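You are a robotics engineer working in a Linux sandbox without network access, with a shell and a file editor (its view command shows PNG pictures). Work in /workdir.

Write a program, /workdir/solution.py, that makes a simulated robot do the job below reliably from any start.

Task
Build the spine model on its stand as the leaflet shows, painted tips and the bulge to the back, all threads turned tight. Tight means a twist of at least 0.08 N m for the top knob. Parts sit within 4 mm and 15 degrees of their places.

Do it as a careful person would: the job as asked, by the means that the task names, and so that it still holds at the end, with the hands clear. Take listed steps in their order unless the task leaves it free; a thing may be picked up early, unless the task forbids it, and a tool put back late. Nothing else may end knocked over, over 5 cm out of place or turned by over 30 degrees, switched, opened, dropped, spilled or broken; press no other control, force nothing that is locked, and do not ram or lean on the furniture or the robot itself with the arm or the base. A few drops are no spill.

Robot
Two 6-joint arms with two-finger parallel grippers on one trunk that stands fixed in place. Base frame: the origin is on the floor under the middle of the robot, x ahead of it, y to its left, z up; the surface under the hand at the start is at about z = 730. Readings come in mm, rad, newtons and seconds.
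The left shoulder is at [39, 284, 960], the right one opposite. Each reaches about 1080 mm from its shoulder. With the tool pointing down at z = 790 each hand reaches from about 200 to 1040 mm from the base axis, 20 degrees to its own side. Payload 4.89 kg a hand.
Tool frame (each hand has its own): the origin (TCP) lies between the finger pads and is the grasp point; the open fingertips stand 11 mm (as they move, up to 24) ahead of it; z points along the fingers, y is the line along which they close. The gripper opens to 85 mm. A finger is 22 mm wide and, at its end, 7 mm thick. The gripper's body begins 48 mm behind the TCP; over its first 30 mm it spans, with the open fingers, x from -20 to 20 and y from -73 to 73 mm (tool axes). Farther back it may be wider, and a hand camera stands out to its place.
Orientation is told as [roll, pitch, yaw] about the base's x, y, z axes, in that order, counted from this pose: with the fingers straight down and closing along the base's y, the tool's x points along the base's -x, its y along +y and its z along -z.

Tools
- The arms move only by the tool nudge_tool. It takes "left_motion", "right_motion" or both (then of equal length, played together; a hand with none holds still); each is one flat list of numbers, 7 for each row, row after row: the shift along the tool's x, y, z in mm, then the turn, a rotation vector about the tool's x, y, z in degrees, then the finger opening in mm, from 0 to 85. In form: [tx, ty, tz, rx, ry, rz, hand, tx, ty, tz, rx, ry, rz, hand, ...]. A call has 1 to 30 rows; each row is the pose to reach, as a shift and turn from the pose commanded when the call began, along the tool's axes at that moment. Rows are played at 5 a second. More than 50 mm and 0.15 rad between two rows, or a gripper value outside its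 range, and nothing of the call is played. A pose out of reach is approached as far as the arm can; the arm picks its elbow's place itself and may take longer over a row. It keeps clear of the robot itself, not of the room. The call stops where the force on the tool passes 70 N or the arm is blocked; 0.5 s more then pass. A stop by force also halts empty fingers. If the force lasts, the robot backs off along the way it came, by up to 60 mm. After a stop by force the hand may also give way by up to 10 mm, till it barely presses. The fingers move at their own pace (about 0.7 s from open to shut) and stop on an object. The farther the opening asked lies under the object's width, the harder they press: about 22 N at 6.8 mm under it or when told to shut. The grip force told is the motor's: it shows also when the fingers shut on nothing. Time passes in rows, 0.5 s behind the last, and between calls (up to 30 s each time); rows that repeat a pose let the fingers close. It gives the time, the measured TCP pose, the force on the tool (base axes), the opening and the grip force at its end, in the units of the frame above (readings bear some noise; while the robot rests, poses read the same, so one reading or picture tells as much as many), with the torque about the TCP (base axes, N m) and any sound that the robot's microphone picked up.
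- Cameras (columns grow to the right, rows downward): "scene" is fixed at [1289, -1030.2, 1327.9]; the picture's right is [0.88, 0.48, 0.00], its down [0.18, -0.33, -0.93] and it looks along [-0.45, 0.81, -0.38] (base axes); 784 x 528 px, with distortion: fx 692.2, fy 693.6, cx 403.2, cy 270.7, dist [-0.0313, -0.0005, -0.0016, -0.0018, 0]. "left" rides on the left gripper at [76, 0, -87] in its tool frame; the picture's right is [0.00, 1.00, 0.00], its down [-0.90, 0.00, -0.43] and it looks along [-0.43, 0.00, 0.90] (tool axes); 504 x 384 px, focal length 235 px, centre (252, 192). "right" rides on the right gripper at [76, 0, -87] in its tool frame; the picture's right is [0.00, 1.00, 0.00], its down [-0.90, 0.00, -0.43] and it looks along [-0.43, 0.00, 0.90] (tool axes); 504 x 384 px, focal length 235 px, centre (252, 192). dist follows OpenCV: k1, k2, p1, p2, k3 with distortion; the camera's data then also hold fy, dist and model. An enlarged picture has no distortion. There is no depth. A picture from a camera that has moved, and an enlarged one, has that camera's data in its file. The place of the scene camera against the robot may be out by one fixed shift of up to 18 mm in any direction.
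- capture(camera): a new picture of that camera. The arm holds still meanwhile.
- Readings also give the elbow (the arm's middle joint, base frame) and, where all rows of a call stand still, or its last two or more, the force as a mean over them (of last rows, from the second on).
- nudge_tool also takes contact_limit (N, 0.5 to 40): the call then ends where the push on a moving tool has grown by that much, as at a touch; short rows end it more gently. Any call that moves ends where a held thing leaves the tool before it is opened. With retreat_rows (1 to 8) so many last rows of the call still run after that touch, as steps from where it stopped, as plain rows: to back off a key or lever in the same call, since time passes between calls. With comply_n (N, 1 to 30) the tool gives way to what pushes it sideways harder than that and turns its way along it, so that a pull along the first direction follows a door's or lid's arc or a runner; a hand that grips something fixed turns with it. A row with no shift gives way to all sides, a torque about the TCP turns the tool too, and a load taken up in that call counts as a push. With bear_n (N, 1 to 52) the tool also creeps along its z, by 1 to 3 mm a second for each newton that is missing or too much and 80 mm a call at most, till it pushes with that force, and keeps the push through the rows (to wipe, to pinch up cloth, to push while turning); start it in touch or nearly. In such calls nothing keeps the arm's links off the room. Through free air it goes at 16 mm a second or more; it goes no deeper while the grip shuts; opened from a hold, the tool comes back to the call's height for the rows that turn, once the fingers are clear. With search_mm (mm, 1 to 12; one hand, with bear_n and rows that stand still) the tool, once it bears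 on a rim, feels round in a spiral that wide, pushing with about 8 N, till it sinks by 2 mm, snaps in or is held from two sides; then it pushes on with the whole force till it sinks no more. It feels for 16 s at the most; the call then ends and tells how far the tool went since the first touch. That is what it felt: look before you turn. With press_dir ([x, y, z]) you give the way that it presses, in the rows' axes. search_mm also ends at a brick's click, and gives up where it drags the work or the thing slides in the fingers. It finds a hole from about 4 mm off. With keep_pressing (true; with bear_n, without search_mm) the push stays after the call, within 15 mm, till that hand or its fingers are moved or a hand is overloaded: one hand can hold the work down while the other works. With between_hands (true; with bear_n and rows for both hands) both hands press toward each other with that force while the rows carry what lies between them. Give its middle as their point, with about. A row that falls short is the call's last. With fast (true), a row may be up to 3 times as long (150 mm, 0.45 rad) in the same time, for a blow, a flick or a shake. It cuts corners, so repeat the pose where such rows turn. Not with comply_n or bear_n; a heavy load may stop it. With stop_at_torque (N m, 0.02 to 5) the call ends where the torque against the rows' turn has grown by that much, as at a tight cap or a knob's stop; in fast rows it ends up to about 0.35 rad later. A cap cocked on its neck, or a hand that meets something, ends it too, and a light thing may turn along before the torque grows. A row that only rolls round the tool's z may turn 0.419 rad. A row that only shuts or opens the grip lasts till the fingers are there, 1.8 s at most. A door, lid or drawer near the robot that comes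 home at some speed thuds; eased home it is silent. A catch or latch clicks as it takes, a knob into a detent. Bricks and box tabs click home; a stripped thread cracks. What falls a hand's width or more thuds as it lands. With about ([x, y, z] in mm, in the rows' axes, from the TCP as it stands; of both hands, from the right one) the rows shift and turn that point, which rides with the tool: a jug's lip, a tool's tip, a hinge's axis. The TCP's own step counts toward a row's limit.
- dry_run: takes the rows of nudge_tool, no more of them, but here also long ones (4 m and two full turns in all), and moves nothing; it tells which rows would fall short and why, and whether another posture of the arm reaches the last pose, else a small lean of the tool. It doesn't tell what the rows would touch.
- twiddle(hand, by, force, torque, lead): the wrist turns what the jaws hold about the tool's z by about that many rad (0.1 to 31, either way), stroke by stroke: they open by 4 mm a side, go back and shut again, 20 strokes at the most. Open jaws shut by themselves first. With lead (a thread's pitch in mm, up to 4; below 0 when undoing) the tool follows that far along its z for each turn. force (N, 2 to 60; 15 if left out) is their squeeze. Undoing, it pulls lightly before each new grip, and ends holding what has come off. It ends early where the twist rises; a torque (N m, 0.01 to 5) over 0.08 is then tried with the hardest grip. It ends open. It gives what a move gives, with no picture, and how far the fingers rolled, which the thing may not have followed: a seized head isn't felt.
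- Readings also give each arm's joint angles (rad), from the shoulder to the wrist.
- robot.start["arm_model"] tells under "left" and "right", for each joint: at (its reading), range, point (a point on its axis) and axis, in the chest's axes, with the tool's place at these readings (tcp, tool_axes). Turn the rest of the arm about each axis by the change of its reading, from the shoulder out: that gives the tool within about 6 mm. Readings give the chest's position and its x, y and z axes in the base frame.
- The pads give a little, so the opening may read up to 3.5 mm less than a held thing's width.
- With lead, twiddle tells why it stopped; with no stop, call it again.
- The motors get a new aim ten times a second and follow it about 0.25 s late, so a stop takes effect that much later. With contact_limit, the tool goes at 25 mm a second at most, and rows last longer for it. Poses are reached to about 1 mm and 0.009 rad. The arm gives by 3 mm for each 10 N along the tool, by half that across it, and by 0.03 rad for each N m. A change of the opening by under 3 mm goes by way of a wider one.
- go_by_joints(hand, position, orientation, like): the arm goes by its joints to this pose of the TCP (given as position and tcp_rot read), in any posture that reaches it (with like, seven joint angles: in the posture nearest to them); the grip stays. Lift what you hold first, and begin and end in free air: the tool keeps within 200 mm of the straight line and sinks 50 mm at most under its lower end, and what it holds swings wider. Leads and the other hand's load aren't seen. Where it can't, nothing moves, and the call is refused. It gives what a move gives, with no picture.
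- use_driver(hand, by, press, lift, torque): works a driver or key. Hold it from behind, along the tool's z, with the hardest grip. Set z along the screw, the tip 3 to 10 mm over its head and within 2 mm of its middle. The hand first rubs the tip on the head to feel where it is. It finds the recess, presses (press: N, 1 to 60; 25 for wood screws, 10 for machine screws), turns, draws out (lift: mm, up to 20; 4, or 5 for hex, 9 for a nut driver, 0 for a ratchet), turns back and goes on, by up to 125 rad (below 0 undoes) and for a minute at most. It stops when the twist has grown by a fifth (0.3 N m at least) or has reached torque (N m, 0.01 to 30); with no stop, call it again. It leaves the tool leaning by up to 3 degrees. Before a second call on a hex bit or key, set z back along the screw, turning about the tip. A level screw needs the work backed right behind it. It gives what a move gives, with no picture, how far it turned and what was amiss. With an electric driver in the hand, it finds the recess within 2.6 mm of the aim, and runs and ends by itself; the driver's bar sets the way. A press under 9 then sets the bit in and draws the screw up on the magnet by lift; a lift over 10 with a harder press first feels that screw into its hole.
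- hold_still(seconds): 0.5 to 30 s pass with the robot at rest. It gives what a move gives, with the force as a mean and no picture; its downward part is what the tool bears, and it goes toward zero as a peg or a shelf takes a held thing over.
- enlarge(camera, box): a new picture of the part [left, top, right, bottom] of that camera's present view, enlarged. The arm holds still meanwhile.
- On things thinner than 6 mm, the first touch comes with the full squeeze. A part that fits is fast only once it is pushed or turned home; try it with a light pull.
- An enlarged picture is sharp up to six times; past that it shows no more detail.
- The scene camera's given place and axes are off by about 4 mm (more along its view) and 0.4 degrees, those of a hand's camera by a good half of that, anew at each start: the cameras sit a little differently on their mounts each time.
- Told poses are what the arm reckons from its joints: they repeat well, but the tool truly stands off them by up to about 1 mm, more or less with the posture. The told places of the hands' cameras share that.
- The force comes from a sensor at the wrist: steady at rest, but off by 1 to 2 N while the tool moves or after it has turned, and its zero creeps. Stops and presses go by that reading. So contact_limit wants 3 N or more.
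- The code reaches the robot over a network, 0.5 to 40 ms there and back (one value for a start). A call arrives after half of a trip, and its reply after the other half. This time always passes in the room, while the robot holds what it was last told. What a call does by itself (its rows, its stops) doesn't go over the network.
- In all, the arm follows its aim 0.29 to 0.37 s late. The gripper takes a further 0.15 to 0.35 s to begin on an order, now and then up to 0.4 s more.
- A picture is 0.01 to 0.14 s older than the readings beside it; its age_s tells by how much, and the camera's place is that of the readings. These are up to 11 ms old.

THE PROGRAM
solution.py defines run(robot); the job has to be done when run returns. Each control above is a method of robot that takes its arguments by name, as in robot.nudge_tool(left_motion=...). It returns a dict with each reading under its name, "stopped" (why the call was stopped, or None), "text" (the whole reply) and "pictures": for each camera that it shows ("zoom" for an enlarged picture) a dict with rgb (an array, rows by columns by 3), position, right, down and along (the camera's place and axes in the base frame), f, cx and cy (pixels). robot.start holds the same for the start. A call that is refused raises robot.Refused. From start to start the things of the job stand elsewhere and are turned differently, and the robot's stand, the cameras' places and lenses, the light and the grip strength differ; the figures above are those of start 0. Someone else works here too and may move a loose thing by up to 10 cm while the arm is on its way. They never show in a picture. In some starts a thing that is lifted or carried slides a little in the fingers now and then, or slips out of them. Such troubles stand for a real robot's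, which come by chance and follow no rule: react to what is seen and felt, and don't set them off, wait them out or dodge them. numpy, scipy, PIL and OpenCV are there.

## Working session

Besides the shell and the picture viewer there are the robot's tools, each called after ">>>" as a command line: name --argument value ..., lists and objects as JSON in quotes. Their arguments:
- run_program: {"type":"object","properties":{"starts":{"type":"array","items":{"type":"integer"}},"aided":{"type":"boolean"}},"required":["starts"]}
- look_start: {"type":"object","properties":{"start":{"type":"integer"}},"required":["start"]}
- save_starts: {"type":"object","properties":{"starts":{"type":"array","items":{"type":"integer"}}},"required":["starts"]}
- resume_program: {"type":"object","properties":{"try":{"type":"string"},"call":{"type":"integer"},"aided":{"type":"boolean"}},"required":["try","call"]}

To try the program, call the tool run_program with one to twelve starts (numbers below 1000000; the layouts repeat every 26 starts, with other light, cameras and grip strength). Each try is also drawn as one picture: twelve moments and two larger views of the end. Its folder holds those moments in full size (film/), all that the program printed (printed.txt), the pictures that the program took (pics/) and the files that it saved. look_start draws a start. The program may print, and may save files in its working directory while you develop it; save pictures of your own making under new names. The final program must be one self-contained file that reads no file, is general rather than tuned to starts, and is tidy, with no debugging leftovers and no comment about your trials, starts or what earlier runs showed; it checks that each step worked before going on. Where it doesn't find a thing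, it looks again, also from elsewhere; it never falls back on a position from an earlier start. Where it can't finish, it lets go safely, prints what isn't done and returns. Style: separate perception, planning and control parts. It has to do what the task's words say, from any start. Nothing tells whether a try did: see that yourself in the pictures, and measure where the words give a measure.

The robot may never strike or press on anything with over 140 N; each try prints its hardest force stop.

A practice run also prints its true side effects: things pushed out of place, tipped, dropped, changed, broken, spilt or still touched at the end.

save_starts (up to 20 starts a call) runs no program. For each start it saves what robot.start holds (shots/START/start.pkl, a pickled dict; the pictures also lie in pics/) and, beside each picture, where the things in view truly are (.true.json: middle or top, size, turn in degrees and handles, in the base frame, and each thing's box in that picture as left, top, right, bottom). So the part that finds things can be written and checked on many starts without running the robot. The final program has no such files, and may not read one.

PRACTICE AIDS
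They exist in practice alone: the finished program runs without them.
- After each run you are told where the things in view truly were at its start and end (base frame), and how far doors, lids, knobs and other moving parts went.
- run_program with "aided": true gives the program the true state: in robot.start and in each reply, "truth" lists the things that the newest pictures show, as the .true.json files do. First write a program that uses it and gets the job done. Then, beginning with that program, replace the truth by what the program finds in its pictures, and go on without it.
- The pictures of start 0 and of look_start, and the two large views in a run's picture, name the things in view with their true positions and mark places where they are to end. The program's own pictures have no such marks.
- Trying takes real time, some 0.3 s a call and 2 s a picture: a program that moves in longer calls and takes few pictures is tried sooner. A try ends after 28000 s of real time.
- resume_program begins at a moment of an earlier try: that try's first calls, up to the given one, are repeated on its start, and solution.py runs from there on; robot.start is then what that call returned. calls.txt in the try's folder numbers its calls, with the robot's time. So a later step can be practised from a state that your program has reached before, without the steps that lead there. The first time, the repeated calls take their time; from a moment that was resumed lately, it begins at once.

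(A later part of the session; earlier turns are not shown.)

```bash
cd /workdir && cat src/c_planning.py
```

```text
# ======================================================================================================
# Planning
# ======================================================================================================

# ---- The robot's body, as spheres (x, y, z, radius) --------------------------------------------------

ARM_BASE = np.array([60.0, -420.0, 960.0])      # of the right arm; the left one is its mirror image
UPPER_ARM, FOREARM, WRIST_OFFSET, WRIST_LINK, WRIST_TO_TOOL = 425.0, 392.0, 134.0, 100.0, 242.0
WIDE_OPEN = 85.0
SURVEY_Z = 1150.0


def parked(hand):
    return frame(450, 430 * SIDE[hand], SURVEY_Z) @ FINGERS_DOWN


def dot(a, b):
    return (a * b).sum(-1)


@dataclass
class Posture:
    """What an arm does to reach each of some tool frames."""
    slack: np.ndarray       # how much farther it could stretch; below 0 where it cannot get there
    heading: np.ndarray     # the tool's heading, counted the way round that the last joint can turn
    spheres: np.ndarray


def posture(hand, tools):
    mirror, up = np.array([1, -SIDE[hand], 1]), np.array([0, 0, 1])
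    tool_x, _, tool_z, tcp = np.moveaxis(tools[:, :3], -1, 0) * mirror
    wrist = tcp - ARM_BASE - WRIST_TO_TOOL * tool_z
    radius = np.hypot(wrist[:, 0], wrist[:, 1])
    pan = np.arctan2(wrist[:, 1], wrist[:, 0]) - np.arcsin(WRIST_OFFSET / np.maximum(radius, WRIST_OFFSET))
    outward, across = np.moveaxis(frame(yaw=pan)[:, :3, :2], -1, 0)
    link = unit(np.cross(tool_z, across))
    end = wrist - WRIST_LINK * link - WRIST_OFFSET * across
    span = np.linalg.norm(end, axis=1)
    at_shoulder = np.arccos(np.clip((span ** 2 + UPPER_ARM ** 2 - FOREARM ** 2) / (2 * span * UPPER_ARM), -1, 1))
    lift = (np.arctan2(dot(end, outward), end[:, 2]) - at_shoulder)[:, None]
    elbow = UPPER_ARM * (np.sin(lift) * outward + np.cos(lift) * up)
    wrist_bend = np.arctan2(dot(np.cross(link, end - elbow), across), dot(link, end - elbow))
    roll = np.arctan2(dot(np.cross(tool_x, link), tool_z), -dot(link, tool_x))
    within_limits = (span > 175) & (radius > 270) & (np.abs(roll) < 2.9) & (np.abs(wrist_bend) < 2.65)
    rough_heading = (pan - roll) * mirror[1]

    balls = [(share * elbow + 138 * across, 65) for share in (0.6, 0.8, 1.0)] + [(elbow + 50 * across, 65)]
    balls += [(elbow + share * (end - elbow), 54) for share in np.arange(1, 8) / 7]
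    balls += [(end + offset * across, 52) for offset in (55, 110)] + [(wrist + offset * link, 52) for offset in (-105, -50, 15)]
    spheres = np.stack([np.insert((ARM_BASE + centre) * mirror, 3, size, 1) for centre, size in balls], 1)
    return Posture(np.where(within_limits, UPPER_ARM + FOREARM - 7 - span, -1.0),
                   rough_heading + wrap(yaw_of(tools) - rough_heading), spheres)


def pad_tip(opening):
    """How far the fingertips stand ahead of the TCP; they swing on links 57 mm long."""
    return OPEN_PAD_TIP + np.sqrt(57.2 ** 2 - (opening / 2 - 5.5) ** 2) - np.sqrt(57.2 ** 2 - 37.0 ** 2)


def gripper_spheres(opening):
    tip = pad_tip(opening)
    spheres = [[0, 0, z, 46] for z in (-135, -165, -195, -225, -255)]
    spheres += [[-42, 0, -107, 28], [81, 0, -102, 24], [52, 0, -113, 19]]       # side box, camera and its bracket
    spheres += [[0, y, -66, 21] for y in np.linspace(-52, 52, 7)] + [[0, y, -90, 24] for y in (-40, 40)] + [[0, 0, -100, 38]]
    for side in (1, -1):
        spheres += [[x, side * (opening / 2 + 3.5), tip - z, 4.5] for x in (-7, 0, 7) for z in (4, 11, 19, 27)]
        spheres += [[0, side * (opening / 2 + y), tip - z, size] for y, z, size in ((10, 40, 14), (16, 58, 18))]
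    return np.array(spheres, float)


def placed(frames, spheres):
    centres = apply(frames, spheres[:, :3])
    return np.concatenate([centres, np.broadcast_to(spheres[:, 3:], centres.shape[:-1] + (1,))], -1)


# ---- What is in the way, as points -------------------------------------------------------------------

def box_points(low, high, spacing=4.0):
    axes = [np.linspace(a, b, int(np.ceil((b - a) / spacing)) + 1) for a, b in zip(low, high)]
    points = np.stack(np.meshgrid(*axes), -1).reshape(-1, 3)
    return points[(np.isclose(points, low) | np.isclose(points, high)).any(1)]


def part_points(kind, spacing=4.0):
    """Points all over a part, in its own frame."""
    rim = ring(kind.depth / 2, kind.width / 2, int(140 / spacing))
    points = [rim + [0, 0, z] for z in np.linspace(0, kind.height, int(kind.height / spacing) + 2)]
    points.append(rim[::2] / 2 + [0, 0, kind.height])
    if kind.is_vertebra:
        blocks = ([20, -19, 3], [43, 19, kind.height]), ([22, -42, 13], [29, 42, 22]), ([43, -3, 5], [63, 3, 19])
        points += [box_points(low, high, spacing) for low, high in blocks]
    return np.concatenate(points)


def stand_points(stacked):
    """Points all over the stand and the parts on it, in the stand's frame."""
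    points = [apply(BASE_TOP, box_points([-BASE[0], -BASE[1], -10], [*BASE, 0])), box_points([-8, -8, -330], [8, 8, -270])]
    points += [ring(half_x, half_y, 60) + [x, 0, z] for x, z, half_x, half_y in SACRUM]
    points += [apply(bar_frame(depth), ring(*np.add(BAR, 1), 6)) for depth in np.arange(0, seat_depth(0), 4)]
    points += [apply(on_bar(kind, seat_depth(step)), part_points(kind)) for step, kind in enumerate(LEAFLET[:stacked])]
    return np.concatenate(points)


def trunk_points():
    """Points on the beam that carries the arms, on its mast and on the shoulders."""
    blocks = [([-50, -560, 700], [165, 560, 800]), ([-20, -45, 800], [80, 45, 1500]),
              ([-15, -495, 800], [135, -345, 1035]), ([-15, 345, 800], [135, 495, 1035])]
    return np.concatenate([box_points(low, high, 15) for low, high in blocks])


def solid_under(points, cell=5.0):
    """Points all over the solid that lies under scattered points, with their gaps closed and a skin added."""
    heights = np.zeros((MAP_SIZE / cell).astype(int), np.float32)
    np.maximum.at(heights, tuple(((points[:, :2] - MAP_CORNER) / cell).astype(int).T), points[:, 2] - TABLE_Z)
    heights = cv2.dilate(cv2.morphologyEx(heights, cv2.MORPH_CLOSE, disc_kernel(13)), disc_kernel(3))
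    beside = cv2.erode(heights, disc_kernel(3))
    layers = [np.insert(MAP_CORNER + cell * (np.argwhere((heights > z) & (beside <= z + cell)) + 0.5), 2, TABLE_Z + z + cell, 1)
              for z in np.arange(0, heights.max() + cell, cell)]
    return np.concatenate(layers)


@dataclass
class Scene:
    """What is known of the workplace."""
    table: np.ndarray                           # its outline
    clutter: np.ndarray                         # points on all that is not part of the kit
    stand: np.ndarray
    loose: list = field(default_factory=list)   # the parts that lie about
    stacked: int = 0

    def note(self, part):
        """Takes in a part that was just seen, in place of what it contradicts."""
        only_one = LEAFLET[self.stacked:].count(part.kind) == 1
        self.loose = [other for other in self.loose
                      if distance(other.pose, part.pose) > 22 and not (only_one and other.kind is part.kind)] + [part]

    def forget(self, part):
        self.loose = [other for other in self.loose if other is not part]

    def inside_table(self, points):
        return np.array([cv2.pointPolygonTest(self.table, (float(x), float(y)), True) for x, y in points[:, :2]])

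    def obstacles(self, without=(), with_stand=True):
        points = [self.clutter] + [apply(part.pose, part_points(part.kind)) for part in self.loose if part not in without]
        if with_stand:
            points.append(apply(self.stand, stand_points(self.stacked)))
        return cKDTree(np.concatenate(points), balanced_tree=False, compact_nodes=False)


# ---- Free space and routes through it ----------------------------------------------------------------

NEAR_MARGIN = 2.0
TRAVEL_MARGIN = 14.0
STANCE_SCALE = np.array([1, 1, 1, 170, 260])    # about how far the hand's parts move for each unit


class Space:
    """Where one arm may be, with given spheres on its tool, while the other arm is parked."""

    def __init__(self, hand, obstacles, tool_spheres):
        other = HANDS[1 - HANDS.index(hand)]
        self.hand, self.obstacles, self.tool_spheres = hand, obstacles, tool_spheres
        self.other_arm = np.concatenate([posture(other, parked(other)[None]).spheres[0],
                                         placed(parked(other), np.array([[15, 0, -70, 105], [0, 0, -200, 80]]))])

    def gaps(self, tools):
        """For each tool frame and each sphere of the arm: the room around it, up to the margin for travel."""
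        arm = posture(self.hand, tools)
        spheres = np.concatenate([arm.spheres, placed(tools, self.tool_spheres)], 1)
        gaps = np.full(spheres.shape[:2], -np.inf)
        centres, radii = spheres[arm.slack >= 0, :, :3], spheres[0, :, 3]
        room = centres[..., 2] - (TABLE_Z - NEAR_MARGIN)
        for group in (radii < 10, (radii >= 10) & (radii < 30), radii >= 30):
            bound = radii[group].max() + TRAVEL_MARGIN
            room[:, group] = np.minimum(room[:, group], self.obstacles.query(centres[:, group], distance_upper_bound=bound)[0])
        large = radii >= 10
        to_other = np.linalg.norm(centres[:, large, None] - self.other_arm[:, :3], axis=-1) - self.other_arm[:, 3]
        room[:, large] = np.minimum(room[:, large], to_other.min(-1) - 25)
        gaps[arm.slack >= 0] = np.minimum(room - radii, TRAVEL_MARGIN)
        return gaps

    def is_free(self, tools, margin=NEAR_MARGIN):
        return (self.gaps(tools) >= margin).all(1) if len(tools) else np.zeros(0, bool)

    def can_descend_to(self, tools):
        free = np.ones(len(tools), bool)
        for height in np.linspace(0, HOVER, 4):
            free[free] = self.is_free(raised(tools[free], height))
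        return free

    def stances(self, tools):
        stances = stance_of(tools)
        stances[:, 3] = posture(self.hand, tools).heading
        return stances

    def waypoints(self, ends, spread, generator):
        """Free stances scattered about the line between two, and about its ends."""
        share = np.clip(generator.uniform(-0.3, 1.3, (400, 1)), 0, 1)
        scatter = generator.normal(size=(400, 5)) * generator.uniform(0.1, 1, (400, 1)) * spread / STANCE_SCALE
        stances = ends[0] + share * (ends[1] - ends[0]) + scatter + [0, 0, spread / 4, 0, 0]
        stances[:, 2] = np.minimum(stances[:, 2], SURVEY_Z + 30)
        stances[:, 4] = np.clip(stances[:, 4], min(0, *ends[:, 4]), max(THREADING_LEAN, *ends[:, 4]))
        tools = tool_frame(stances)
        return self.stances(tools[self.is_free(tools, TRAVEL_MARGIN)])

    def route(self, start, goal, allowed=None):
        """Tool frames that lead from one to another by straight steps in stance, or None.

        Takes the shortest way through scattered waypoints, striking out steps as they prove blocked.
        `allowed` tells which positions may serve as waypoints.
        """
        ends = self.stances(np.array([start, goal]))
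        room_at_ends, generator = self.gaps(np.array([start, goal])), np.random.default_rng(0)
        room_at_ends[np.isinf(room_at_ends)] = 0.0
        for spread in (0, 120, 250, 400):
            between = self.waypoints(ends, spread, generator) if spread else ends[:0]
            if allowed is not None and len(between):
                between = between[allowed(between[:, :3])]
            nodes = np.concatenate([ends, between[:90]])
            lengths = np.linalg.norm((nodes[:, None] - nodes) * STANCE_SCALE, axis=-1)
            costs, passed = lengths + 40, set()
            for _ in range(400):
                came_from = dijkstra(costs, indices=1, return_predecessors=True)[1]
                if came_from[0] < 0:
                    break
                way = [0]
                while way[-1] != 1:
                    way.append(came_from[way[-1]])
                for a, b in set(zip(way, way[1:])) - passed:
                    needed = room_at_ends[[end for end in (a, b) if end < 2]].min(0, initial=TRAVEL_MARGIN) - 1
                    steps = tool_frame(np.linspace(nodes[a], nodes[b], int(lengths[a, b] / 12) + 3)[1:-1])
                    if not all((self.gaps(some) >= needed).all() for some in (steps[::5], steps)):
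                        costs[a, b] = costs[b, a] = np.inf
                        break
                    passed.add((a, b))
                else:
                    return nodes[way]
        return None


# ---- Grips -------------------------------------------------------------------------------------------

HOVER = 45.0                # from how high the hand comes straight down on a part
ABOVE_STUD = 22.0           # and from how high with a part on the stud
THREADING_LEAN = 40 * DEG   # leaves the bar room to pass in front of the gripper


@dataclass(frozen=True)
class Grip:
    kind: Kind
    turn: float             # the tool's heading in the part's frame
    lean: float

    @property
    def width(self):
        return float(np.hypot(self.kind.width * np.cos(self.turn), self.kind.depth * np.sin(self.turn)))

    @property
    def opening(self):
        return self.width + 14

    @property
    def awkwardness(self):
        return 3 * abs(self.lean) + (0 if self.kind is KNOB else 3 * abs(np.sin(2 * self.turn)))

    @property
    def hold(self):
        """The tool's frame in the part's: pads just clear of the table and centred on the part's side."""
        clearance = 3.5 if self.kind is KNOB else 1.0
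        lean, toward = abs(self.lean) + 1e-6, 1 if self.lean >= 0 else -1
        rise = self.kind.height / 2 - clearance
        behind = rise * np.tan(lean)
        ahead = min(rise / np.tan(lean), 2 * PAD_HALF_WIDTH / np.cos(lean) - behind)
        lowest_corner = tool_frame([toward * (behind - ahead) / 2, 0, clearance, 0, self.lean])
        return frame(yaw=self.turn) @ lowest_corner @ frame(x=-toward * PAD_HALF_WIDTH, z=-pad_tip(self.width))

    def spheres(self, loaded=False):
        """The gripper about to take the part, or with the part in it."""
        if not loaded:
            return gripper_spheres(self.opening)
        load = np.insert(apply(inverse(self.hold), part_points(self.kind, 14)), 3, 3.0, 1)
        return np.concatenate([gripper_spheres(self.width), load])


def fitting_grips(kind, hand, scene):
    """The grips in which a hand can put a part on the stand."""
    if kind is KNOB:
        stroke = plan_stroke(hand, scene)
        return [] if stroke is None else [Grip(kind, turn * 30 * DEG, stroke.lean) for turn in range(12)]
    if not can_thread(hand, scene):
        return []
    return [Grip(kind, turn * np.pi, THREADING_LEAN) for turn in range(kind.symmetry)]


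def shifting_grips(kind):
    """The grips in which a part can be moved across the table; none lies low over a vertebra's arms."""
    turns = (-15, 0, 15, 165, 180, 195) if kind.is_vertebra else range(0, 360, 30)
    grips = [Grip(kind, turn * DEG, lean * DEG) for lean in (0, 15, -15, 30, -30, 40, -40, 48) for turn in turns]
    return [grip for grip in grips if not (kind.is_vertebra and grip.lean * np.cos(grip.turn) < -32 * DEG)]


def threading_pose(stand, kind, depth):
    return stand @ on_bar(kind, depth) @ Grip(kind, 0.0, THREADING_LEAN).hold


def withdrawn(tool):
    """Where the open hand draws back to, off a part on the stand."""
    return tool @ frame(z=-45)


def can_thread(hand, scene):
    """Whether a hand can follow the next part all the way down the bar."""
    kind, seat = LEAFLET[scene.stacked], seat_depth(scene.stacked)
    tools = [threading_pose(scene.stand, kind, depth) for depth in np.linspace(-ABOVE_STUD, seat, 12)]
    tools = np.array(tools + [withdrawn(tools[-1])])
    space = Space(hand, scene.obstacles(with_stand=False), Grip(kind, 0.0, THREADING_LEAN).spheres())
    return space.is_free(tools, 8).all() and posture(hand, tools).slack.min() > 8


@dataclass
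class Stroke:
    """How a hand swings about the stud to turn the knob clockwise."""
    lean: float
    heading: float          # at which it begins
    sweep: float

    def tool(self, stud, depth, turned=0.0):
        return frame(*stud) @ frame(z=-depth, yaw=self.heading - turned) @ Grip(KNOB, 0.0, self.lean).hold


def plan_stroke(hand, scene):
    """The most upright stroke that is long enough and well within a hand's reach, or None."""
    space = Space(hand, scene.obstacles(with_stand=False), gripper_spheres(WIDE_OPEN))
    headings = np.arange(180, -180, -10) * DEG
    for sweep, lean in itertools.product((150, 90, 60), np.arange(0, 41, 10) * DEG):
        tools = Stroke(lean, 0.0, 0.0).tool(point_in(scene.stand), -ABOVE_STUD, -headings)
        slack = np.where(space.is_free(tools, 8), posture(hand, tools).slack, -1)
        least = np.min([np.roll(slack, -ahead) for ahead in range(sweep // 10 + 1)], 0)
        if least.max() > 20:
            merit = np.where(least > 20, np.minimum(least, 60) - 5 * np.abs(headings - sweep * DEG / 2), -np.inf)
            return Stroke(lean, headings[merit.argmax()], sweep * DEG)
    return None


# ---- Looking, taking and setting down ----------------------------------------------------------------

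VIEW_POINT = np.array([50.0, 0.0, 100.0])       # in the tool's frame: where the camera sees past the fingers
NOMINAL_EYE = np.array([76.0, 0.0, -87.0])


def plan_look(hand, scene, point, near, back_off=0.0):
    """A free tool frame, as like `near` as may be, from which the camera looks steeply down on a point."""
    options = np.array(list(itertools.product(np.arange(0, 360, 15) * DEG, np.arange(-10, 50, 10) * DEG, (0, 60, 140))))
    tools = frame(*point, options[:, 0], -options[:, 1]) @ FINGERS_DOWN @ frame(*-VIEW_POINT) @ frame(z=-options[:, 2] - back_off)
    obstacles = scene.obstacles()
    space = Space(hand, obstacles, gripper_spheres(WIDE_OPEN))
    sight_lines = point + (apply(tools, [NOMINAL_EYE]) - point) * np.linspace(0.45, 0.9, 8)[:, None]
    hidden = (obstacles.query(sight_lines, distance_upper_bound=30)[0] < 30).any(1)
    turn = np.abs(space.stances(tools)[:, 3] - space.stances(near[None])[0, 3])
    cost = turn + 4 * np.abs(options[:, 1]) + options[:, 2] / 50 + 8 * hidden
    free = space.is_free(tools, TRAVEL_MARGIN)
    return tools[free][cost[free].argmin()] if free.any() else None


@dataclass
class Pick:
    hand: str
    part: Part
    grip: Grip
    spot: np.ndarray = None     # where to set the part down; None if it goes straight on the stand

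    @property
    def tool(self):
        return self.part.pose @ self.grip.hold


def possible_picks(scene, part, hand, grips, without=()):
    obstacles = scene.obstacles(without=(part, *without))
    picks = [Pick(hand, part, grip) for grip in grips]
    return [pick for pick in picks if Space(hand, obstacles, pick.grip.spheres()).can_descend_to(pick.tool[None])[0]]


def plan_spot(scene, pick, keep_clear=None):
    """A free pose on the table where a pick's hand can set its part down, or None.

    It lies ready for a fitting grip there; or, given a part to keep clear of, well away from that.
    """
    kind, obstacles = pick.part.kind, scene.obstacles(without=(pick.part,))
    grid = np.mgrid[-400:401:25, -400:401:25, 0:1].reshape(3, -1).T + [*scene.stand[:2, 3], TABLE_Z + 8]
    inside, room = scene.inside_table(grid), obstacles.query(grid)[0] - (48 if kind.is_vertebra else 24)
    carry = np.linalg.norm(grid - pick.part.pose[:3, 3], axis=1)
    cost = carry / 4 - 3 * np.minimum(room, 50) - np.minimum(inside, 160)
    usable = np.flatnonzero((inside > 70) & (room > 10))
    if keep_clear is None:
        fitting = [(hand, grip) for hand in HANDS for grip in fitting_grips(kind, hand, scene)]
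    else:
        fitting = [(pick.hand, pick.grip)]
        usable = usable[np.linalg.norm(grid[usable] - point_in(keep_clear.pose), axis=1) > 150]
    for some in np.array_split(usable[np.argsort(cost[usable])], max(1, len(usable) // 12)):
        poses = frame(grid[some, :1], grid[some, 1:2], TABLE_Z, np.arange(0, 360, 20) * DEG).reshape(-1, 4, 4)
        poses = poses @ frame(x=-20 if kind.is_vertebra else 0)
        poses = poses[Space(pick.hand, obstacles, roomy(pick.grip.spheres())).can_descend_to(poses @ pick.grip.hold)]
        ready = np.zeros(len(poses), bool)
        for hand, grip in fitting:
            space = Space(hand, obstacles, roomy(grip.spheres()))
            ready |= space.can_descend_to(poses @ grip.hold) & (posture(hand, poses @ grip.hold).slack > 15)
        if ready.any():
            tools = poses[ready] @ pick.grip.hold
            turn = np.abs(posture(pick.hand, tools).heading - posture(pick.hand, pick.tool[None]).heading)
            return poses[ready][np.argmin(turn + 2 * np.abs(wrap(yaw_of(poses[ready]) - yaw_of(scene.stand))))]
    return None


def roomy(spheres):
    """The same spheres with room to spare round the large ones."""
    return spheres + np.outer(spheres[:, 3] >= 10, [0, 0, 0, 6])


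def plan_shift(scene, parts, hands, keep_clear=None):
    """How one of some parts can be moved to a better spot, or None."""
    picks = [pick for hand in hands for part in parts for pick in possible_picks(scene, part, hand, shifting_grips(part.kind))]
    for pick in sorted(picks, key=lambda option: effort(option) + option.grip.awkwardness)[:8]:
        pick.spot = plan_spot(scene, pick, keep_clear)
        if pick.spot is not None:
            return pick
    return None


def plan_pick(scene, parts, hands):
    """How one of some parts can be taken to the stand, or else to a better spot. None if there is no way."""
    picks = [pick for hand in hands for grips in [fitting_grips(parts[0].kind, hand, scene)]
             for part in parts for pick in possible_picks(scene, part, hand, grips)]
    if not picks:
        return plan_shift(scene, parts, hands)
    return min(picks, key=lambda pick: effort(pick) + abs(wrap(yaw_of(pick.tool) - yaw_of(scene.stand))))


def neighbours_in_the_way(scene, part):
    """The parts that keep the hands from a part, the nearest first."""
    near = sorted((other for other in scene.loose if other is not part and distance(other.pose, part.pose) < 130),
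                  key=lambda other: distance(other.pose, part.pose))
    grips = shifting_grips(part.kind)
    for some in [[other] for other in near] + [near]:
        if any(possible_picks(scene, part, hand, grips, without=some) for hand in HANDS):
            yield from some


def effort(pick):
    """Grows as the arm nears the end of its reach, and as the hand turns round."""
    arm = posture(pick.hand, pick.tool[None])
    return max(0.0, 1 - arm.slack[0] / 40) + 0.2 * abs(arm.heading[0])
```

```bash
cd /workdir && cat src/b_perception.py
```

```text
# ======================================================================================================
# Perception
# ======================================================================================================

PAD_HALF_WIDTH = 11.0
OPEN_PAD_TIP = 11.0
OPEN_PAD_Y = 42.6
FINGER_OUTLINE = np.array([[0, 262], [90, 262], [140, 218], [178, 218], [180, 262], [150, 330],
                           [175, 342], [252, 335], [252, 384], [0, 384]])   # pixels; mirrored on the right


class Picture:
    """A pinhole picture together with the frame of the camera that took it."""

    def __init__(self, data, camera):
        self.rgb = np.asarray(data["rgb"], np.uint8)
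        self.log = np.log(self.rgb.astype(np.float32) + 25)
        self.camera = camera
        self.eye = camera[:3, 3]
        self.focal = float(data["f"])
        self.centre = np.array([data["cx"], data["cy"]], float) - 0.5
        self.size = np.array(self.rgb.shape[1::-1])
        self._slopes = {}

    def project(self, points):
        local = (np.asarray(points, float) - self.eye) @ self.camera[:3, :3]
        return local[..., :2] / np.maximum(local[..., 2:], 1.0) * self.focal + self.centre

    def on_level(self, pixels, z):
        """Where the rays through pixels reach the height z."""
        across = (np.asarray(pixels, float) - self.centre) / self.focal
        rays = np.concatenate([across, np.ones_like(across[..., :1])], -1) @ self.camera[:3, :3].T
        return self.eye + rays * ((z - self.eye[2]) / np.minimum(rays[..., 2], -0.05))[..., None]

    def shows(self, points):
        pixels = self.project(points)
        return ((pixels >= 0) & (pixels <= self.size - 1)).all(-1)

    def colours(self, points):
        return sample(self.rgb, self.project(points)).astype(float)

    def slopes(self, sigma):
        """The picture's gradients along columns and rows, scaled to the height of a step."""
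        sigma = max(0.8, round(sigma * 2) / 2)
        if sigma not in self._slopes:
            smooth = cv2.GaussianBlur(self.log, (0, 0), sigma) * np.float32(sigma * 2.5 / 8)
            self._slopes[sigma] = cv2.Sobel(smooth, -1, 1, 0), cv2.Sobel(smooth, -1, 0, 1)
        return self._slopes[sigma]

    def homography(self, z):
        """From (x, y) on the level z to pixels."""
        lens = np.array([[self.focal, 0, self.centre[0]], [0, self.focal, self.centre[1]], [0, 0, 1]])
        return lens @ self.camera[:3, :3].T @ np.column_stack([np.eye(3)[:, :2], [0, 0, z] - self.eye])

    def from_above(self, image, z, corner, shape, cell):
        """An image of this picture redrawn on the level z, with columns along x and rows along y."""
        grid = np.array([[cell, 0, corner[0]], [0, cell, corner[1]], [0, 0, 1]])
        return cv2.warpPerspective(image, self.homography(z) @ grid, tuple(int(n) for n in shape),
                                   flags=cv2.INTER_LINEAR | cv2.WARP_INVERSE_MAP)

    def clear_of_fingers(self):
        """Which pixels of a full picture the open gripper leaves free."""
        mask = np.ones(self.rgb.shape[:2], np.uint8)
        for outline in (FINGER_OUTLINE, FINGER_OUTLINE * [-1, 1] + [self.size[0], 0]):
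            cv2.fillPoly(mask, [outline.astype(np.int32)], 0)
        return mask


def sample(image, pixels):
    grid = pixels.astype(np.float32).reshape(-1, pixels.shape[-2], 2)
    values = cv2.remap(image, grid, None, cv2.INTER_LINEAR)
    return values.reshape(pixels.shape[:-1] + image.shape[2:])


def disc_kernel(size):
    return cv2.getStructuringElement(cv2.MORPH_ELLIPSE, (size, size))


# ---- Fitting outlines --------------------------------------------------------------------------------
# An outline is a 3 x n x 3 array: points on an edge, the same a little way along it, and a little outside.

def line(start, end, outward, spacing=0.5):
    start, end = np.asarray(start, float), np.asarray(end, float)
    count = max(2, int(np.linalg.norm(end - start) / spacing))
    points = start + (end - start) * ((np.arange(count) + 0.5) / count)[:, None]
    return np.stack([points, points + 0.1 * unit(end - start), points + 0.1 * unit(outward)])


def polygon(corners, spacing=0.5):
    corners = np.asarray(corners, float)
    sides = zip(corners, np.roll(corners, 1, 0))
    return np.concatenate([line(a, b, (a + b) / 2 - corners.mean(0), spacing) for a, b in sides], 1)


def rectangle(half_x, half_y, z=0.0, spacing=0.5):
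    return polygon([[half_x, half_y, z], [-half_x, half_y, z], [-half_x, -half_y, z], [half_x, -half_y, z]],
                   spacing)


def ring(half_x, half_y, count, phase=0.0):
    angles = phase + np.arange(count) * 2 * np.pi / count
    return np.stack([half_x * np.cos(angles), half_y * np.sin(angles), np.zeros(count)], -1)


def ellipse(half_x, half_y, count=80):
    points = ring(half_x, half_y, count)
    return np.stack([points, ring(half_x, half_y, count, 0.005), 1.01 * points])


def edge_support(picture, outline, dark_inside, poses, blur):
    """For each pose and outline point: how clearly (up to 1) the picture shows an edge there."""
    on, along, outside = (picture.project(apply(poses, points)) for points in outline)
    normal = unit((along - on)[..., ::-1] * [1, -1])
    normal *= np.sign(((outside - on) * normal).sum(-1))[..., None]
    away = np.linalg.norm(apply(poses[0], outline[0]).mean(0) - picture.eye)
    by_column, by_row = picture.slopes(blur * picture.focal / away)
    step = sample(by_column, on) * normal[..., :1] + sample(by_row, on) * normal[..., 1:]
    step = dark_inside * step.mean(-1) if dark_inside else np.sqrt((step ** 2).mean(-1))
    return step / (np.abs(step) + 0.15)


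def fit(evidence, guess, span, blur, steps=9, rounds=6):
    """The pose near a guess at which outlines lie best on edges, and its mean support.

    evidence: (picture, outline, dark_inside) triples; dark_inside is 1, -1, or 0 where it is not known.
    span: how far to search in x, y, z, yaw and pitch, along the axes of the guess.
    """
    span, best, support = np.array(span, float), np.zeros(len(span)), 0.0
    for _ in range(rounds):
        axes = [np.linspace(-reach, reach, steps) if reach else [0.0] for reach in span]
        trials = best + np.array(list(itertools.product(*axes)))
        poses = guess @ frame(*trials.T)
        scores = np.concatenate([edge_support(*term, poses, blur) for term in evidence], -1).mean(-1)
        best, support = trials[scores.argmax()], float(scores.max())
        span, blur, steps = span * 2.2 / (steps - 1), max(blur / 2, 0.08), 5
    return guess @ frame(*best), support


# ---- The hand cameras --------------------------------------------------------------------------------

def pad_outline(side):
    """The edges of an open finger's pad that stand against the background, in the tool's frame."""
    y, tip = side * OPEN_PAD_Y, OPEN_PAD_TIP
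    return np.concatenate([line([-6, y, tip], [6, y, tip], [0, 0, 1], 0.8),
                           line([-PAD_HALF_WIDTH, y, tip - 26], [-PAD_HALF_WIDTH, y, tip - 6], [-1, 0, 0], 1.3)], 1)


def mount_correction(pad_pictures):
    """The shift, in the tool's frame, that puts a camera where its (side, picture) views of the pads say."""
    evidence = [(picture, pad_outline(side), 1) for side, picture in pad_pictures]
    seen_at, support = fit(evidence, np.eye(4), [7, 7, 7], 0.6, steps=15, rounds=7)
    return inverse(seen_at) if support > 0.3 else np.eye(4)


# ---- The table and what stands on it -----------------------------------------------------------------

MAP_CORNER = np.array([188.0, -800.0])
MAP_SIZE = np.array([1200.0, 1600.0])
SWEEP_HEIGHTS = np.r_[np.arange(-800, -60, 60), np.arange(-60, 120, 6), np.arange(120, 330, 4)]


def fine_detail(picture):
    return cv2.GaussianBlur(picture.log, (0, 0), 0.8) - cv2.GaussianBlur(picture.log, (0, 0), 2.5)


def edge_points(picture, neighbours):
    """Points in space on the edges in a picture, by matching it with its neighbours level by level."""
    def window(a, b):
        return cv2.boxFilter(cv2.transform(a * b, np.ones((1, 3), np.float32) / 3), -1, (5, 5))

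    detail = fine_detail(picture)
    energy = window(detail, detail)
    others = [(other, fine_detail(other) * other.clear_of_fingers()[..., None]) for other in neighbours]
    match = np.ones((len(SWEEP_HEIGHTS),) + energy.shape, np.float32)
    for level, z in enumerate(TABLE_Z + SWEEP_HEIGHTS):
        for other, image in others:
            moved = cv2.warpPerspective(image, picture.homography(z) @ inverse(other.homography(z)),
                                        energy.shape[::-1])
            likeness = 2 * window(detail, moved) / (energy + window(moved, moved) + 1e-5)
            match[level] = np.minimum(match[level], likeness)
    levels, best = match.argmax(0), match.max(0)
    match[np.abs(np.arange(len(match), dtype=np.int16)[:, None, None] - levels.astype(np.int16)) <= 8] = -1
    strength = (detail ** 2).mean(-1)
    sure = (best > 0.85) & (best > match.max(0) + 0.15) & (strength > np.maximum(0.6 * energy, 0.012 ** 2))
    rows, columns = np.nonzero(sure & (picture.clear_of_fingers() > 0))
    return picture.on_level(np.column_stack([columns, rows]), TABLE_Z + SWEEP_HEIGHTS[levels[rows, columns]])


def well_supported(points, cell, least):
    """The points that share a cube of the given size with enough others."""
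    _, index, counts = np.unique(np.floor(points / cell) @ [1e6, 1e3, 1], return_inverse=True, return_counts=True)
    return points[counts[index] >= least]


def table_outline(points):
    level = points[(np.abs(points[:, 2] - TABLE_Z) < 8) & (points[:, 0] > MAP_CORNER[0])]
    return cv2.convexHull(well_supported(level * [1, 1, 0], 20, 25)[:, :2].astype(np.float32))[:, 0]


def standing_things(points, stand, parts):
    """Point clusters of all that rises from the table, the kit left out."""
    inside = ((points[:, :2] > MAP_CORNER) & (points[:, :2] < MAP_CORNER + MAP_SIZE)).all(1)
    points = points[inside & (points[:, 2] > TABLE_Z + 20)]
    keep = (np.abs(apply(inverse(stand @ BASE_TOP), points)[:, :2]) > np.add(BASE, 12)).any(1)
    for part in parts:
        middle, reach = (point_in(part.pose, x=22), 62) if part.kind.is_vertebra else (point_in(part.pose), 34)
        keep &= (np.linalg.norm(points[:, :2] - middle[:2], axis=1) > reach) | (points[:, 2] > TABLE_Z + 55)
    points = well_supported(points[keep], 14, 6)
    cells = tuple(((points[:, :2] - MAP_CORNER) / 10).astype(int).T)
    occupied = np.zeros((MAP_SIZE / 10).astype(int), np.uint8)
    occupied[cells] = 1
    count, labels = cv2.connectedComponents(cv2.dilate(occupied, np.ones((3, 3), np.uint8)))
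    clusters = [points[labels[cells] == label] for label in range(1, count)]
    return [cluster for cluster in clusters if len(cluster) >= 40]


# ---- The stand ---------------------------------------------------------------------------------------

def rough_stand(pictures):
    """The stand's frame to a few mm, from the dark base and its light name plate in full pictures."""
    cell, z = 4.0, TABLE_Z + STAND_HEIGHT + BASE_TOP[2, 3]
    total = seen = 0.0
    for picture in pictures:
        free = picture.clear_of_fingers().astype(np.float32)
        shade = picture.log.mean(-1)
        shade = (shade - np.percentile(shade[free > 0], 85)).astype(np.float32) * free
        total = total + picture.from_above(shade, z, MAP_CORNER, MAP_SIZE / cell, cell)
        seen = seen + picture.from_above(free, z, MAP_CORNER, MAP_SIZE / cell, cell)
    mosaic = (total / np.maximum(seen, 1)).astype(np.float32)
    offsets = np.arange(-32, 33) * cell
    grid = np.stack([*np.meshgrid(offsets, offsets), np.zeros((65, 65))], -1)
    found = []
    for yaw in np.arange(0, 360, 5) * DEG:
        local = apply(frame(yaw=-yaw), grid)[..., :2]
        off_base = (np.abs(local - BASE_TOP[:2, 3]) - BASE).max(-1)
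        off_plate = (np.abs(local - NAME_PLATE_AT[:2, 3]) - NAME_PLATE).max(-1)
        zones = [(off_base > -25) & (off_base < 0) & (off_plate > 0), (off_base > 0) & (off_base < 16), off_plate < 0]
        base, around, plate = (cv2.filter2D(mosaic, -1, zone / zone.sum()) for zone in zones)
        contrast = np.maximum(around - base, 0) * np.maximum(plate - base, 0)
        row, column = np.unravel_index(contrast.argmax(), contrast.shape)
        found.append((contrast.max(), *(MAP_CORNER + cell * np.array([column, row])), yaw))
    contrast, x, y, yaw = max(found)
    return frame(x, y, TABLE_Z + STAND_HEIGHT, yaw) if contrast > 0.06 else None


def find_stand(views, tiles):
    """The stand's frame from full pictures, refined in the enlarged one that shows its name plate best."""
    guess = rough_stand(views)
    if guess is None:
        return None
    plate = apply(NAME_PLATE_AT, rectangle(*NAME_PLATE, spacing=1.5))
    fits = [fit([(picture, plate, -1)], guess, [12, 12, 0, 6 * DEG], 2.0)
            for picture in tiles + views if picture.shows(apply(guess, plate[0])).all()]
    stand, support = max(fits, key=lambda result: result[1], default=(None, 0))
    return stand if support > 0.4 else None


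def stud_outline(stand, eye):
    """The silhouette of the stud and of the end of the bar, as seen from a place."""
    toward = unit(apply(inverse(stand), [eye])[0] * [1, 1, 0])
    across = np.cross([0, 0, 1], toward)
    edges = []
    for side in (across, -across):
        corner = np.append(np.where(side[:2] < 0, -1, 1) * BAR, 0)
        edges.append(line(STUD_RADIUS * side - [0, 0, 11], STUD_RADIUS * side - [0, 0, 1], side))
        edges.append(line(corner + point_in(bar_frame(17)), corner + point_in(bar_frame(30)), side))
    tip = ellipse(STUD_RADIUS - 0.5, STUD_RADIUS - 0.5, 40)
    return np.concatenate(edges + [tip[:, tip[0] @ toward < -0.7]], 1)


def fit_stud(pictures, guess):
    evidence = [(picture, stud_outline(guess, picture.eye), 0) for picture in pictures]
    stand, support = fit(evidence, guess, [6, 6, 4], 0.4, steps=19)
    return stand if support > 0.24 else None


# ---- The parts ---------------------------------------------------------------------------------------

FINISHES = {        # log colour against the table: brightness, red over green, blue over green
    "bone": (-0.05, 0.03, -0.13), "blue": (-0.25, -0.17, 0.11), "pink": (-0.25, 0.34, 0.05),
    "grey": (-0.44, -0.03, 0.02), "black": (-0.95, -0.02, 0.0), "table": (0.0, 0.0, 0.0)}
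FINISH_SPREAD = np.array([0.17, 0.045, 0.045])


def outlines_of(kind, pose, eye):
    """(outline, dark_inside) pairs of what a part shows to an eye above it, in the part's frame."""
    if kind is KNOB:
        radius = kind.width / 2 / np.cos(np.pi / kind.symmetry)
        rim = polygon(ring(radius, radius, kind.symmetry, np.pi / kind.symmetry), 0.8)
        far_side = ((rim[2] - rim[0]) * (apply(inverse(pose), [eye]) - rim[0])).sum(1) < 0
        return [(rim + np.outer(np.where(far_side, kind.height, KNOB_BOSS), [0, 0, 1]), 1)]
    outlines = [(rectangle(*SLOT, -SLOT_CHAMFER, 0.8), 1), (rectangle(*np.add(SLOT, SLOT_CHAMFER), 0, 1.2), 0),
                (ellipse(kind.depth / 2 - kind.rim, kind.width / 2 - kind.rim, 64), 0)]
    return [(apply(kind.top, outline), dark_inside) for outline, dark_inside in outlines]


def fit_part(picture, kind, guess, reach=3.0, turn=12 * DEG, rounds=6):
    evidence = [(picture, *outline) for outline in outlines_of(kind, guess, picture.eye)]
    return Part(kind, *fit(evidence, guess, [reach, reach, 0, turn], reach / 5, steps=7, rounds=rounds))


def table_colour(picture, spot):
    """The colour of the bare table around a spot."""
    around = np.concatenate([ring(radius, radius, 60) for radius in (32, 42, 52, 62)]) + spot
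    colours = picture.colours(around)[picture.shows(around)]
    if len(colours) < 20:
        colours = picture.rgb[::8, ::8].reshape(-1, 3).astype(float)
    lightness = colours.min(1)
    return np.median(colours[lightness >= np.percentile(lightness, 60)], 0) + 1


def finish_at(picture, spot, white):
    """The finish of the face around a spot, or None."""
    face = np.log(picture.colours(ring(10.3, 10.3, 48) + spot) + 25) - np.log(white + 25)
    red, green, blue = np.median(face, 0)
    tone = np.array([(red + green + blue) / 3, red - green, blue - green])
    miss, finish = min((np.linalg.norm((tone - ideal) / FINISH_SPREAD), name) for name, ideal in FINISHES.items())
    return finish if miss < 2.8 and finish != "table" else None


def paint_at(picture, patches, white):
    """For each patch of points: the share of them that are strongly coloured, and their hue."""
    colours = (picture.colours(patches) / white).astype(np.float32)
    hue, saturation, value = np.moveaxis(cv2.cvtColor(colours, cv2.COLOR_RGB2HSV), -1, 0)
    could_be_bone = (hue > 15) & (hue < 70)
    painted = (saturation > np.where(could_be_bone, 0.45, 0.22)) & (value > 0.2)
    return painted.mean(-1), np.angle((painted * saturation * np.exp(1j * hue * DEG)).sum(-1))


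def lying_at(picture, kind, pixel, yaw, level):
    """The frame of a part that lies on a level with the middle of its top face at a pixel."""
    top = picture.on_level(pixel, level + kind.top[2, 3])
    return frame(top[0], top[1], level, yaw) @ frame(x=-kind.top[0, 3])


def name_vertebra(picture, pose, white):
    """The kind of the vertebra with its slot at a pose, and the yaw of its tip; None if no tip shows."""
    turns = (np.arange(-20, 21, 2) + np.array([[0], [180]])).ravel() * DEG
    tip = [[x, y, TIP_AT[2]] for x in TIP_AT[0] + np.arange(-7, 8, 2) for y in np.arange(-4, 5)]
    shares, hues = paint_at(picture, apply(pose @ frame(yaw=turns), tip), white)
    best = shares.argmax()
    kind = min(VERTEBRAE, key=lambda option: abs(wrap(hues[best] - option.tip_hue)))
    return (kind, yaw_of(pose) + turns[best]) if shares[best] > 0.2 else None


def bulge_to_back(picture, pose):
    """The pink disc's frame, or the same turned half round: whichever has the red bulge at its back."""
    def redness(option):
        colours = picture.colours(apply(option, ring(1.5, 3, 12) + [PINK_DISC.depth / 2 + 2.5, 0, 7.5])) + 25
        return np.mean(np.log(colours[:, 0] / colours[:, 1]) + np.log(colours[:, 0] / colours[:, 2]))
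    return max((pose, pose @ frame(yaw=np.pi)), key=redness)


def identify(picture, pixel, level):
    """The part whose top face is centred on a pixel, or None."""
    spot = picture.on_level(pixel, level + 10)
    white = table_colour(picture, spot)
    finish = finish_at(picture, spot, white)
    if finish is None:
        return None
    kind = L2 if finish == "bone" else next(kind for kind in LEAFLET if kind.finish == finish)
    poses = np.array([lying_at(picture, kind, pixel, yaw, level) for yaw in np.arange(0, 180, 10) * DEG])
    support = sum(edge_support(picture, *outline, poses, 1.0).sum(-1)
                  for outline in outlines_of(kind, poses[0], picture.eye))
    pose = fit_part(picture, kind, poses[support.argmax()], 8.0 if kind is KNOB else 3.0, rounds=3).pose
    if kind.is_vertebra:
        named = name_vertebra(picture, pose, white)
        if named is None:
            return None
        slot = picture.project(point_in(pose @ kind.top))
        kind, pose = named[0], lying_at(picture, named[0], slot, named[1], level)
    if kind is PINK_DISC:
        pose = bulge_to_back(picture, pose)
    part = fit_part(picture, kind, pose, 2.0, (15 if kind is KNOB else 3 if kind.is_vertebra else 8) * DEG)
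    return part if is_borne_out(picture, part) else None


def is_borne_out(picture, part):
    """Whether a picture shows a part's outline all the way round, its plain face and its dark slot."""
    kind = part.kind
    supports = [edge_support(picture, *outline, part.pose[None], 0.5)[0]
                for outline in outlines_of(kind, part.pose, picture.eye)]
    weakest_side = min(side.mean() for side in np.array_split(supports[-1], 6))
    if kind is KNOB:
        return weakest_side > 0.4
    face, slot = (np.log(picture.colours(apply(part.pose @ kind.top, points)) + 25).mean(1)
                  for points in (ring(8.5, 11.5, 60), ring(1, 3, 12) - [0, 0, SLOT_CHAMFER]))
    is_plain = np.ptp(np.percentile(face, [3, 97])) < 0.25 and face.mean() > slot.mean() + 0.35
    return is_plain and part.score > 0.35 and supports[0].mean() > 0.45 and weakest_side > 0.07


def dark_spots(picture, level):
    """The pixels of dark spots as small as a slot or as large as the knob."""
    z = level + 10
    corners = picture.on_level(picture.size * [[0, 0], [0, 1], [1, 0], [1, 1]], z)[:, :2]
    low, high = np.maximum(corners.min(0), MAP_CORNER), np.minimum(corners.max(0), MAP_CORNER + MAP_SIZE)
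    if (high - low).min() < 20:
        return []
    millimetre = picture.focal / np.linalg.norm(picture.on_level(picture.size / 2, z) - picture.eye)
    shade = cv2.GaussianBlur(picture.log.mean(-1), (0, 0), max(0.6 * millimetre, 0.5))
    shade = picture.from_above(shade, z, low, high - low, 1.0)
    inside = cv2.erode((shade > 3).astype(np.uint8), disc_kernel(25)) > 0
    spots = []
    for size, depth, smallest, largest in ((13, 0.2, 25, 190), (41, 0.6, 400, 1200)):
        dark = cv2.morphologyEx(shade, cv2.MORPH_BLACKHAT, disc_kernel(size)) > depth
        dark = cv2.morphologyEx(dark.astype(np.uint8), cv2.MORPH_OPEN, disc_kernel(size // 4))
        _, _, stats, centres = cv2.connectedComponentsWithStats(dark)
        spots += [[*(low + centre), z] for area, centre in zip(stats[1:, cv2.CC_STAT_AREA], centres[1:])
                  if smallest <= area <= largest and inside[int(centre[1]), int(centre[0])]]
    return [picture.project(spot) for spot in spots]


def find_parts(picture, level=TABLE_Z):
    parts = [identify(picture, pixel, level) for pixel in dark_spots(picture, level)]
    return [part for part in parts if part is not None]



def best_sightings(pictures):
    """The parts in several pictures, those seen from farthest away first."""
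    sightings = [(np.linalg.norm(point_in(part.pose) - picture.eye), part)
                 for picture in pictures for part in find_parts(picture)]
    return [part for _, part in sorted(sightings, key=lambda sighting: -sighting[0])]
```

```bash
cd /workdir && cat dev/harness.py; cat dev/lg; cat dev/build.sh; cat dev/mont.py; ls runs; ls runs/015_start3; ls runs/015_start0
```

```text
"""dev wrapper: logs the steps of main.Builder and pickles its state after each"""
import sys,pickle,time,traceback; sys.path.insert(0,'/workdir/dev')
import numpy as np, main
from main import *
np.set_printoptions(precision=2,suppress=True,linewidth=170)
class Counting:
    def __init__(s,r): s.r=r;s.start=r.start;s.Refused=r.Refused;s.n=0;s.t=0;s.log=open('log.txt','w')
    def __getattr__(s,k):
        def f(**kw):
            r=getattr(s.r,k)(**kw);s.n+=1;s.t=r.get('t',s.t)
            h=kw.get('hand') or kw.get('camera') or ('left' if 'left_motion' in kw else 'right')
            if k not in('capture','enlarge'): print('      ',s.n,k[:5],h[0],len(kw.get(h+'_motion',[]))//7,{a:b for a,b in kw.items() if 'motion' not in a},*[r.get(h+'_'+q) for q in('position','force','moment','gripper_width')],r.get('stopped') or '',r.get('heard') or '',file=s.log,flush=True)
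            else: print('      ',s.n,k,h[0],file=s.log)
            if r.get('heard'): print('  HEARD',s.n,r['heard'],file=s.log)
            return r
        return f
def brief(a):
    if isinstance(a,Pick): return f'{a.hand} {brief(a.part)} turn {a.grip.turn/DEG:.0f} lean {a.grip.lean/DEG:.0f}'+('' if a.spot is None else ' -> '+brief(a.spot))
    if isinstance(a,Part): return f'{a.kind.name} {brief(a.pose)} {a.score:.2f}'
    if isinstance(a,np.ndarray) and a.shape==(4,4): return f'{a[:3,3].round(1)} {yaw_of(a)/DEG:.0f}'
    if isinstance(a,Arm): return a.hand
    if isinstance(a,Kind): return a.name
    return str(a)[:80]
def by_name(n): return [k for k in LEAFLET if k.name==n][0]
Kind.__reduce__=lambda k:(by_name,(k.name,))
def wrap_all(robot,quiet=('go','fly','check_grip','advance')):
    R=Counting(robot)
    def say(*a):
        print(*a,file=R.log,flush=True)
        if not str(a[0]).startswith('  '): print(*a)
    main.print=say
    def wrap1(name,f):
        def g(self,*a,**k):
            if name=='advance': pickle.dump((self.scene,self.stand_for,{h:x.camera_error for h,x in self.arms.items()}),open(f'state{R.n}.pkl','wb'))
            if name not in quiet: print(f'[{R.n} t={R.t:.0f}]',name,*map(brief,a),file=R.log,flush=True)
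            if name in('thread','screw_on'): self.after=None
            try: r=f(self,*a,**k)
            finally:
                if name in('thread','screw_on') and self.after: pickle.dump((self.before,self.after),open(f'hand{R.n:04d}.pkl','wb'))
            if r is not None and name not in quiet: print('    =>',brief(r),file=R.log)
            if name=='survey': print('    stand',brief(self.scene.stand),len(self.scene.loose),[(x.mount@x.camera_error@inverse(x.mount))[:3,3] for x in self.arms.values()],file=R.log)
            if name=='measure_stand': print('    ',{h:brief(v) for h,v in self.stand_for.items()},file=R.log)
            return r
        return g
    for name,f in list(vars(Builder).items()):
        if callable(f) and not name.startswith('_'): setattr(Builder,name,wrap1(name,f))
    return R
def run(robot): main.run(wrap_all(robot))
def restore(robot,path):
    R=wrap_all(robot);b=Builder(R);b.scene,b.stand_for,err=pickle.load(open('/workdir/runs/'+path,'rb'))
    for h,x in b.arms.items(): x.camera_error=err[h]
    return R,b
#!/bin/bash
# lg RUN PATTERN BEFORE AFTER [max]
grep -E -m ${5:-9} -B$3 -A$4 "$2" /workdir/runs/$1/log.txt | sed -E "s/^ *//; s/'contact_limit'/cl/; s/ nudge//; s/\{\} //; s/(\] \[[^]]*\]) \[[^]]*\]/\1/; s/stopped in row/STOP/; s/\((left|right) hand\): //; s/the force on the tool changed.*//; s/,//g" | grep -v -E "enlarge|capture" | cut -c1-${W:-150}
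#!/bin/bash
# joins src/*.py into dev/main.py
cd /workdir && cat src/*.py > dev/main.py && python3 -m py_compile dev/main.py
import sys,cv2,numpy as np
def mont(ims,cols,out,scale=1.0,labels=None):
    ims=[cv2.imread(i) if isinstance(i,str) else i for i in ims]
    h=max(i.shape[0] for i in ims);w=max(i.shape[1] for i in ims)
    rows=(len(ims)+cols-1)//cols
    H,W=int(h*scale),int(w*scale)
    M=np.zeros((rows*H,cols*W,3),np.uint8)
    for k,i in enumerate(ims):
        if i.ndim==2: i=cv2.cvtColor(i,cv2.COLOR_GRAY2BGR)
        i=cv2.resize(i,(int(i.shape[1]*scale),int(i.shape[0]*scale)),interpolation=cv2.INTER_AREA if scale<1 else cv2.INTER_CUBIC)
        if labels: cv2.putText(i,str(labels[k]),(3,14),0,0.5,(0,0,255),1)
        M[(k//cols)*H:(k//cols)*H+i.shape[0],(k%cols)*W:(k%cols)*W+i.shape[1]]=i
    cv2.imwrite(out,M)
if __name__=='__main__':
    mont(sys.argv[4:],int(sys.argv[2]),sys.argv[1],float(sys.argv[3]),[a[-28:] for a in sys.argv[4:]])
003_start4
004_start4
005_start4
006_start4
007_start13
007_start16
007_start25
009_start10
009_start29
009_start39
009_start48
010_start4
011_start4
012_start4
013_start4
014_start4
015_start0
015_start1
015_start13
015_start14
015_start2
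015_start3
calls.txt
film
film.png
hand0132.pkl
hand0163.pkl
hand0191.pkl
hand0220.pkl
hand0267.pkl
hand0320.pkl
hand0371.pkl
hand0425.pkl
hand0475.pkl
hand0526.pkl
hand0552.pkl
log.txt
pics
printed.txt
solution.py
state132.pkl
state163.pkl
state191.pkl
state220.pkl
state240.pkl
state267.pkl
state290.pkl
state320.pkl
state342.pkl
state371.pkl
state395.pkl
state425.pkl
state448.pkl
state475.pkl
state499.pkl
state526.pkl
state552.pkl
state568.pkl
state88.pkl
calls.txt
film
film.png
hand0153.pkl
hand0188.pkl
hand0231.pkl
hand0273.pkl
hand0317.pkl
hand0347.pkl
hand0376.pkl
hand0405.pkl
hand0457.pkl
hand0483.pkl
hand0514.pkl
hand0539.pkl
hand0611.pkl
hand0690.pkl
hand0726.pkl
hand0774.pkl
hand0828.pkl
hand0853.pkl
log.txt
pics
printed.txt
solution.py
state113.pkl
state120.pkl
state153.pkl
state188.pkl
state231.pkl
state273.pkl
state317.pkl
state347.pkl
state376.pkl
state405.pkl
state429.pkl
state457.pkl
state483.pkl
state514.pkl
state539.pkl
state565.pkl
state621.pkl
state698.pkl
state726.pkl
state774.pkl
state795.pkl
state828.pkl
state853.pkl
state88.pkl
```

```bash
cd /workdir && ls runs/015_start3/film runs/015_start3/pics | tail -30; tail -25 runs/015_start3/log.txt | cut -c1-220; cat runs/015_start0/printed.txt
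```

```text
478_zoom.json
478_zoom.png
485_zoom.json
485_zoom.png
502_zoom.json
502_zoom.png
508_zoom.json
508_zoom.png
512_zoom.json
512_zoom.png
530_zoom.json
530_zoom.png
539_zoom.json
539_zoom.png
555_zoom.json
555_zoom.png
564_zoom.json
564_zoom.png
568_zoom.json
568_zoom.png
581_zoom.json
581_zoom.png
590_zoom.json
590_zoom.png
594_zoom.json
594_zoom.png
609_zoom.json
609_zoom.png
617_zoom.json
617_zoom.png
       553 nudge r 18 {} [530.9, -32.3, 841.0] [0.5, 1.2, 1.5] [-0.28, 0.12, -0.05] 50.8  
       554 nudge r 1 {} [530.9, -32.3, 841.1] [1.0, 1.7, 1.4] [-0.35, 0.18, -0.06] 84.8  
       555 nudge r 1 {} [530.8, -31.2, 840.3] [0.5, 1.5, 1.8] [-0.3, 0.13, -0.05] 84.8  
       556 nudge r 1 {} [531.1, -32.2, 838.9] [1.0, 1.3, 2.0] [-0.28, 0.21, -0.05] 84.8  
       557 nudge r 1 {} [531.0, -32.2, 840.1] [1.1, 1.5, 1.9] [-0.31, 0.21, -0.06] 84.8  
       558 enlarge r
    => T12 (blue tip) [593.2 -69.4 730. ] 148 0.45
[558 t=882] take right T12 (blue tip) [593.2 -69.4 730. ] 148 0.45 turn 0 lean 40
       559 nudge r 1 {} [531.0, -32.2, 840.1] [0.9, 1.7, 2.3] [-0.34, 0.18, -0.06] 54.0  
       560 nudge r 8 {} [599.5, -72.8, 801.3] [2.4, -0.7, 0.6] [-0.03, 0.24, 0.01] 54.0  
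       561 nudge r 2 {} [600.2, -73.8, 789.5] [2.3, -0.9, 0.6] [0.01, 0.2, -0.03] 54.0  
       562 nudge r 1 {} [600.1, -73.6, 790.6] [2.3, -1.0, 0.6] [0.01, 0.22, -0.04] 54.0  
       563 nudge r 12 {'contact_limit': 5} [600.1, -73.4, 756.2] [-0.5, 0.1, 0.7] [-0.04, -0.11, 0.0] 54.0  
       564 nudge r 1 {} [600.1, -73.5, 756.3] [-0.2, 0.7, 0.9] [-0.11, -0.08, 0.05] 39.9  
       565 enlarge r
       566 nudge r 4 {} [599.7, -73.7, 810.8] [-0.4, 0.0, -0.2] [-0.02, -0.07, -0.02] 39.9  
[566 t=894] thread
       567 nudge r 14 {} [696.1, -70.1, 1019.0] [-2.1, 0.2, 1.1] [-0.08, -0.24, -0.11] 30.0 stopped in row 11 (right hand): the held thing left the tool; the commanded pose is now the measured one thud
  HEARD 567 thud
the right arm was held up on its way
[567 t=896] put_aside
[567 t=896] set_down [712.5  86.2 730. ] 60
       568 nudge r 10 {} [708.3, 78.8, 800.1] [-2.1, 0.7, -0.4] [0.02, -0.28, -0.13] 30.0  
the T12 (blue tip) slipped out of the fingers
not found
the fingers met something on the way down to the blue disc
the grey disc did not go down to its seat
the grey disc did not go down to its seat
the knob slipped out of the fingers
not found
```

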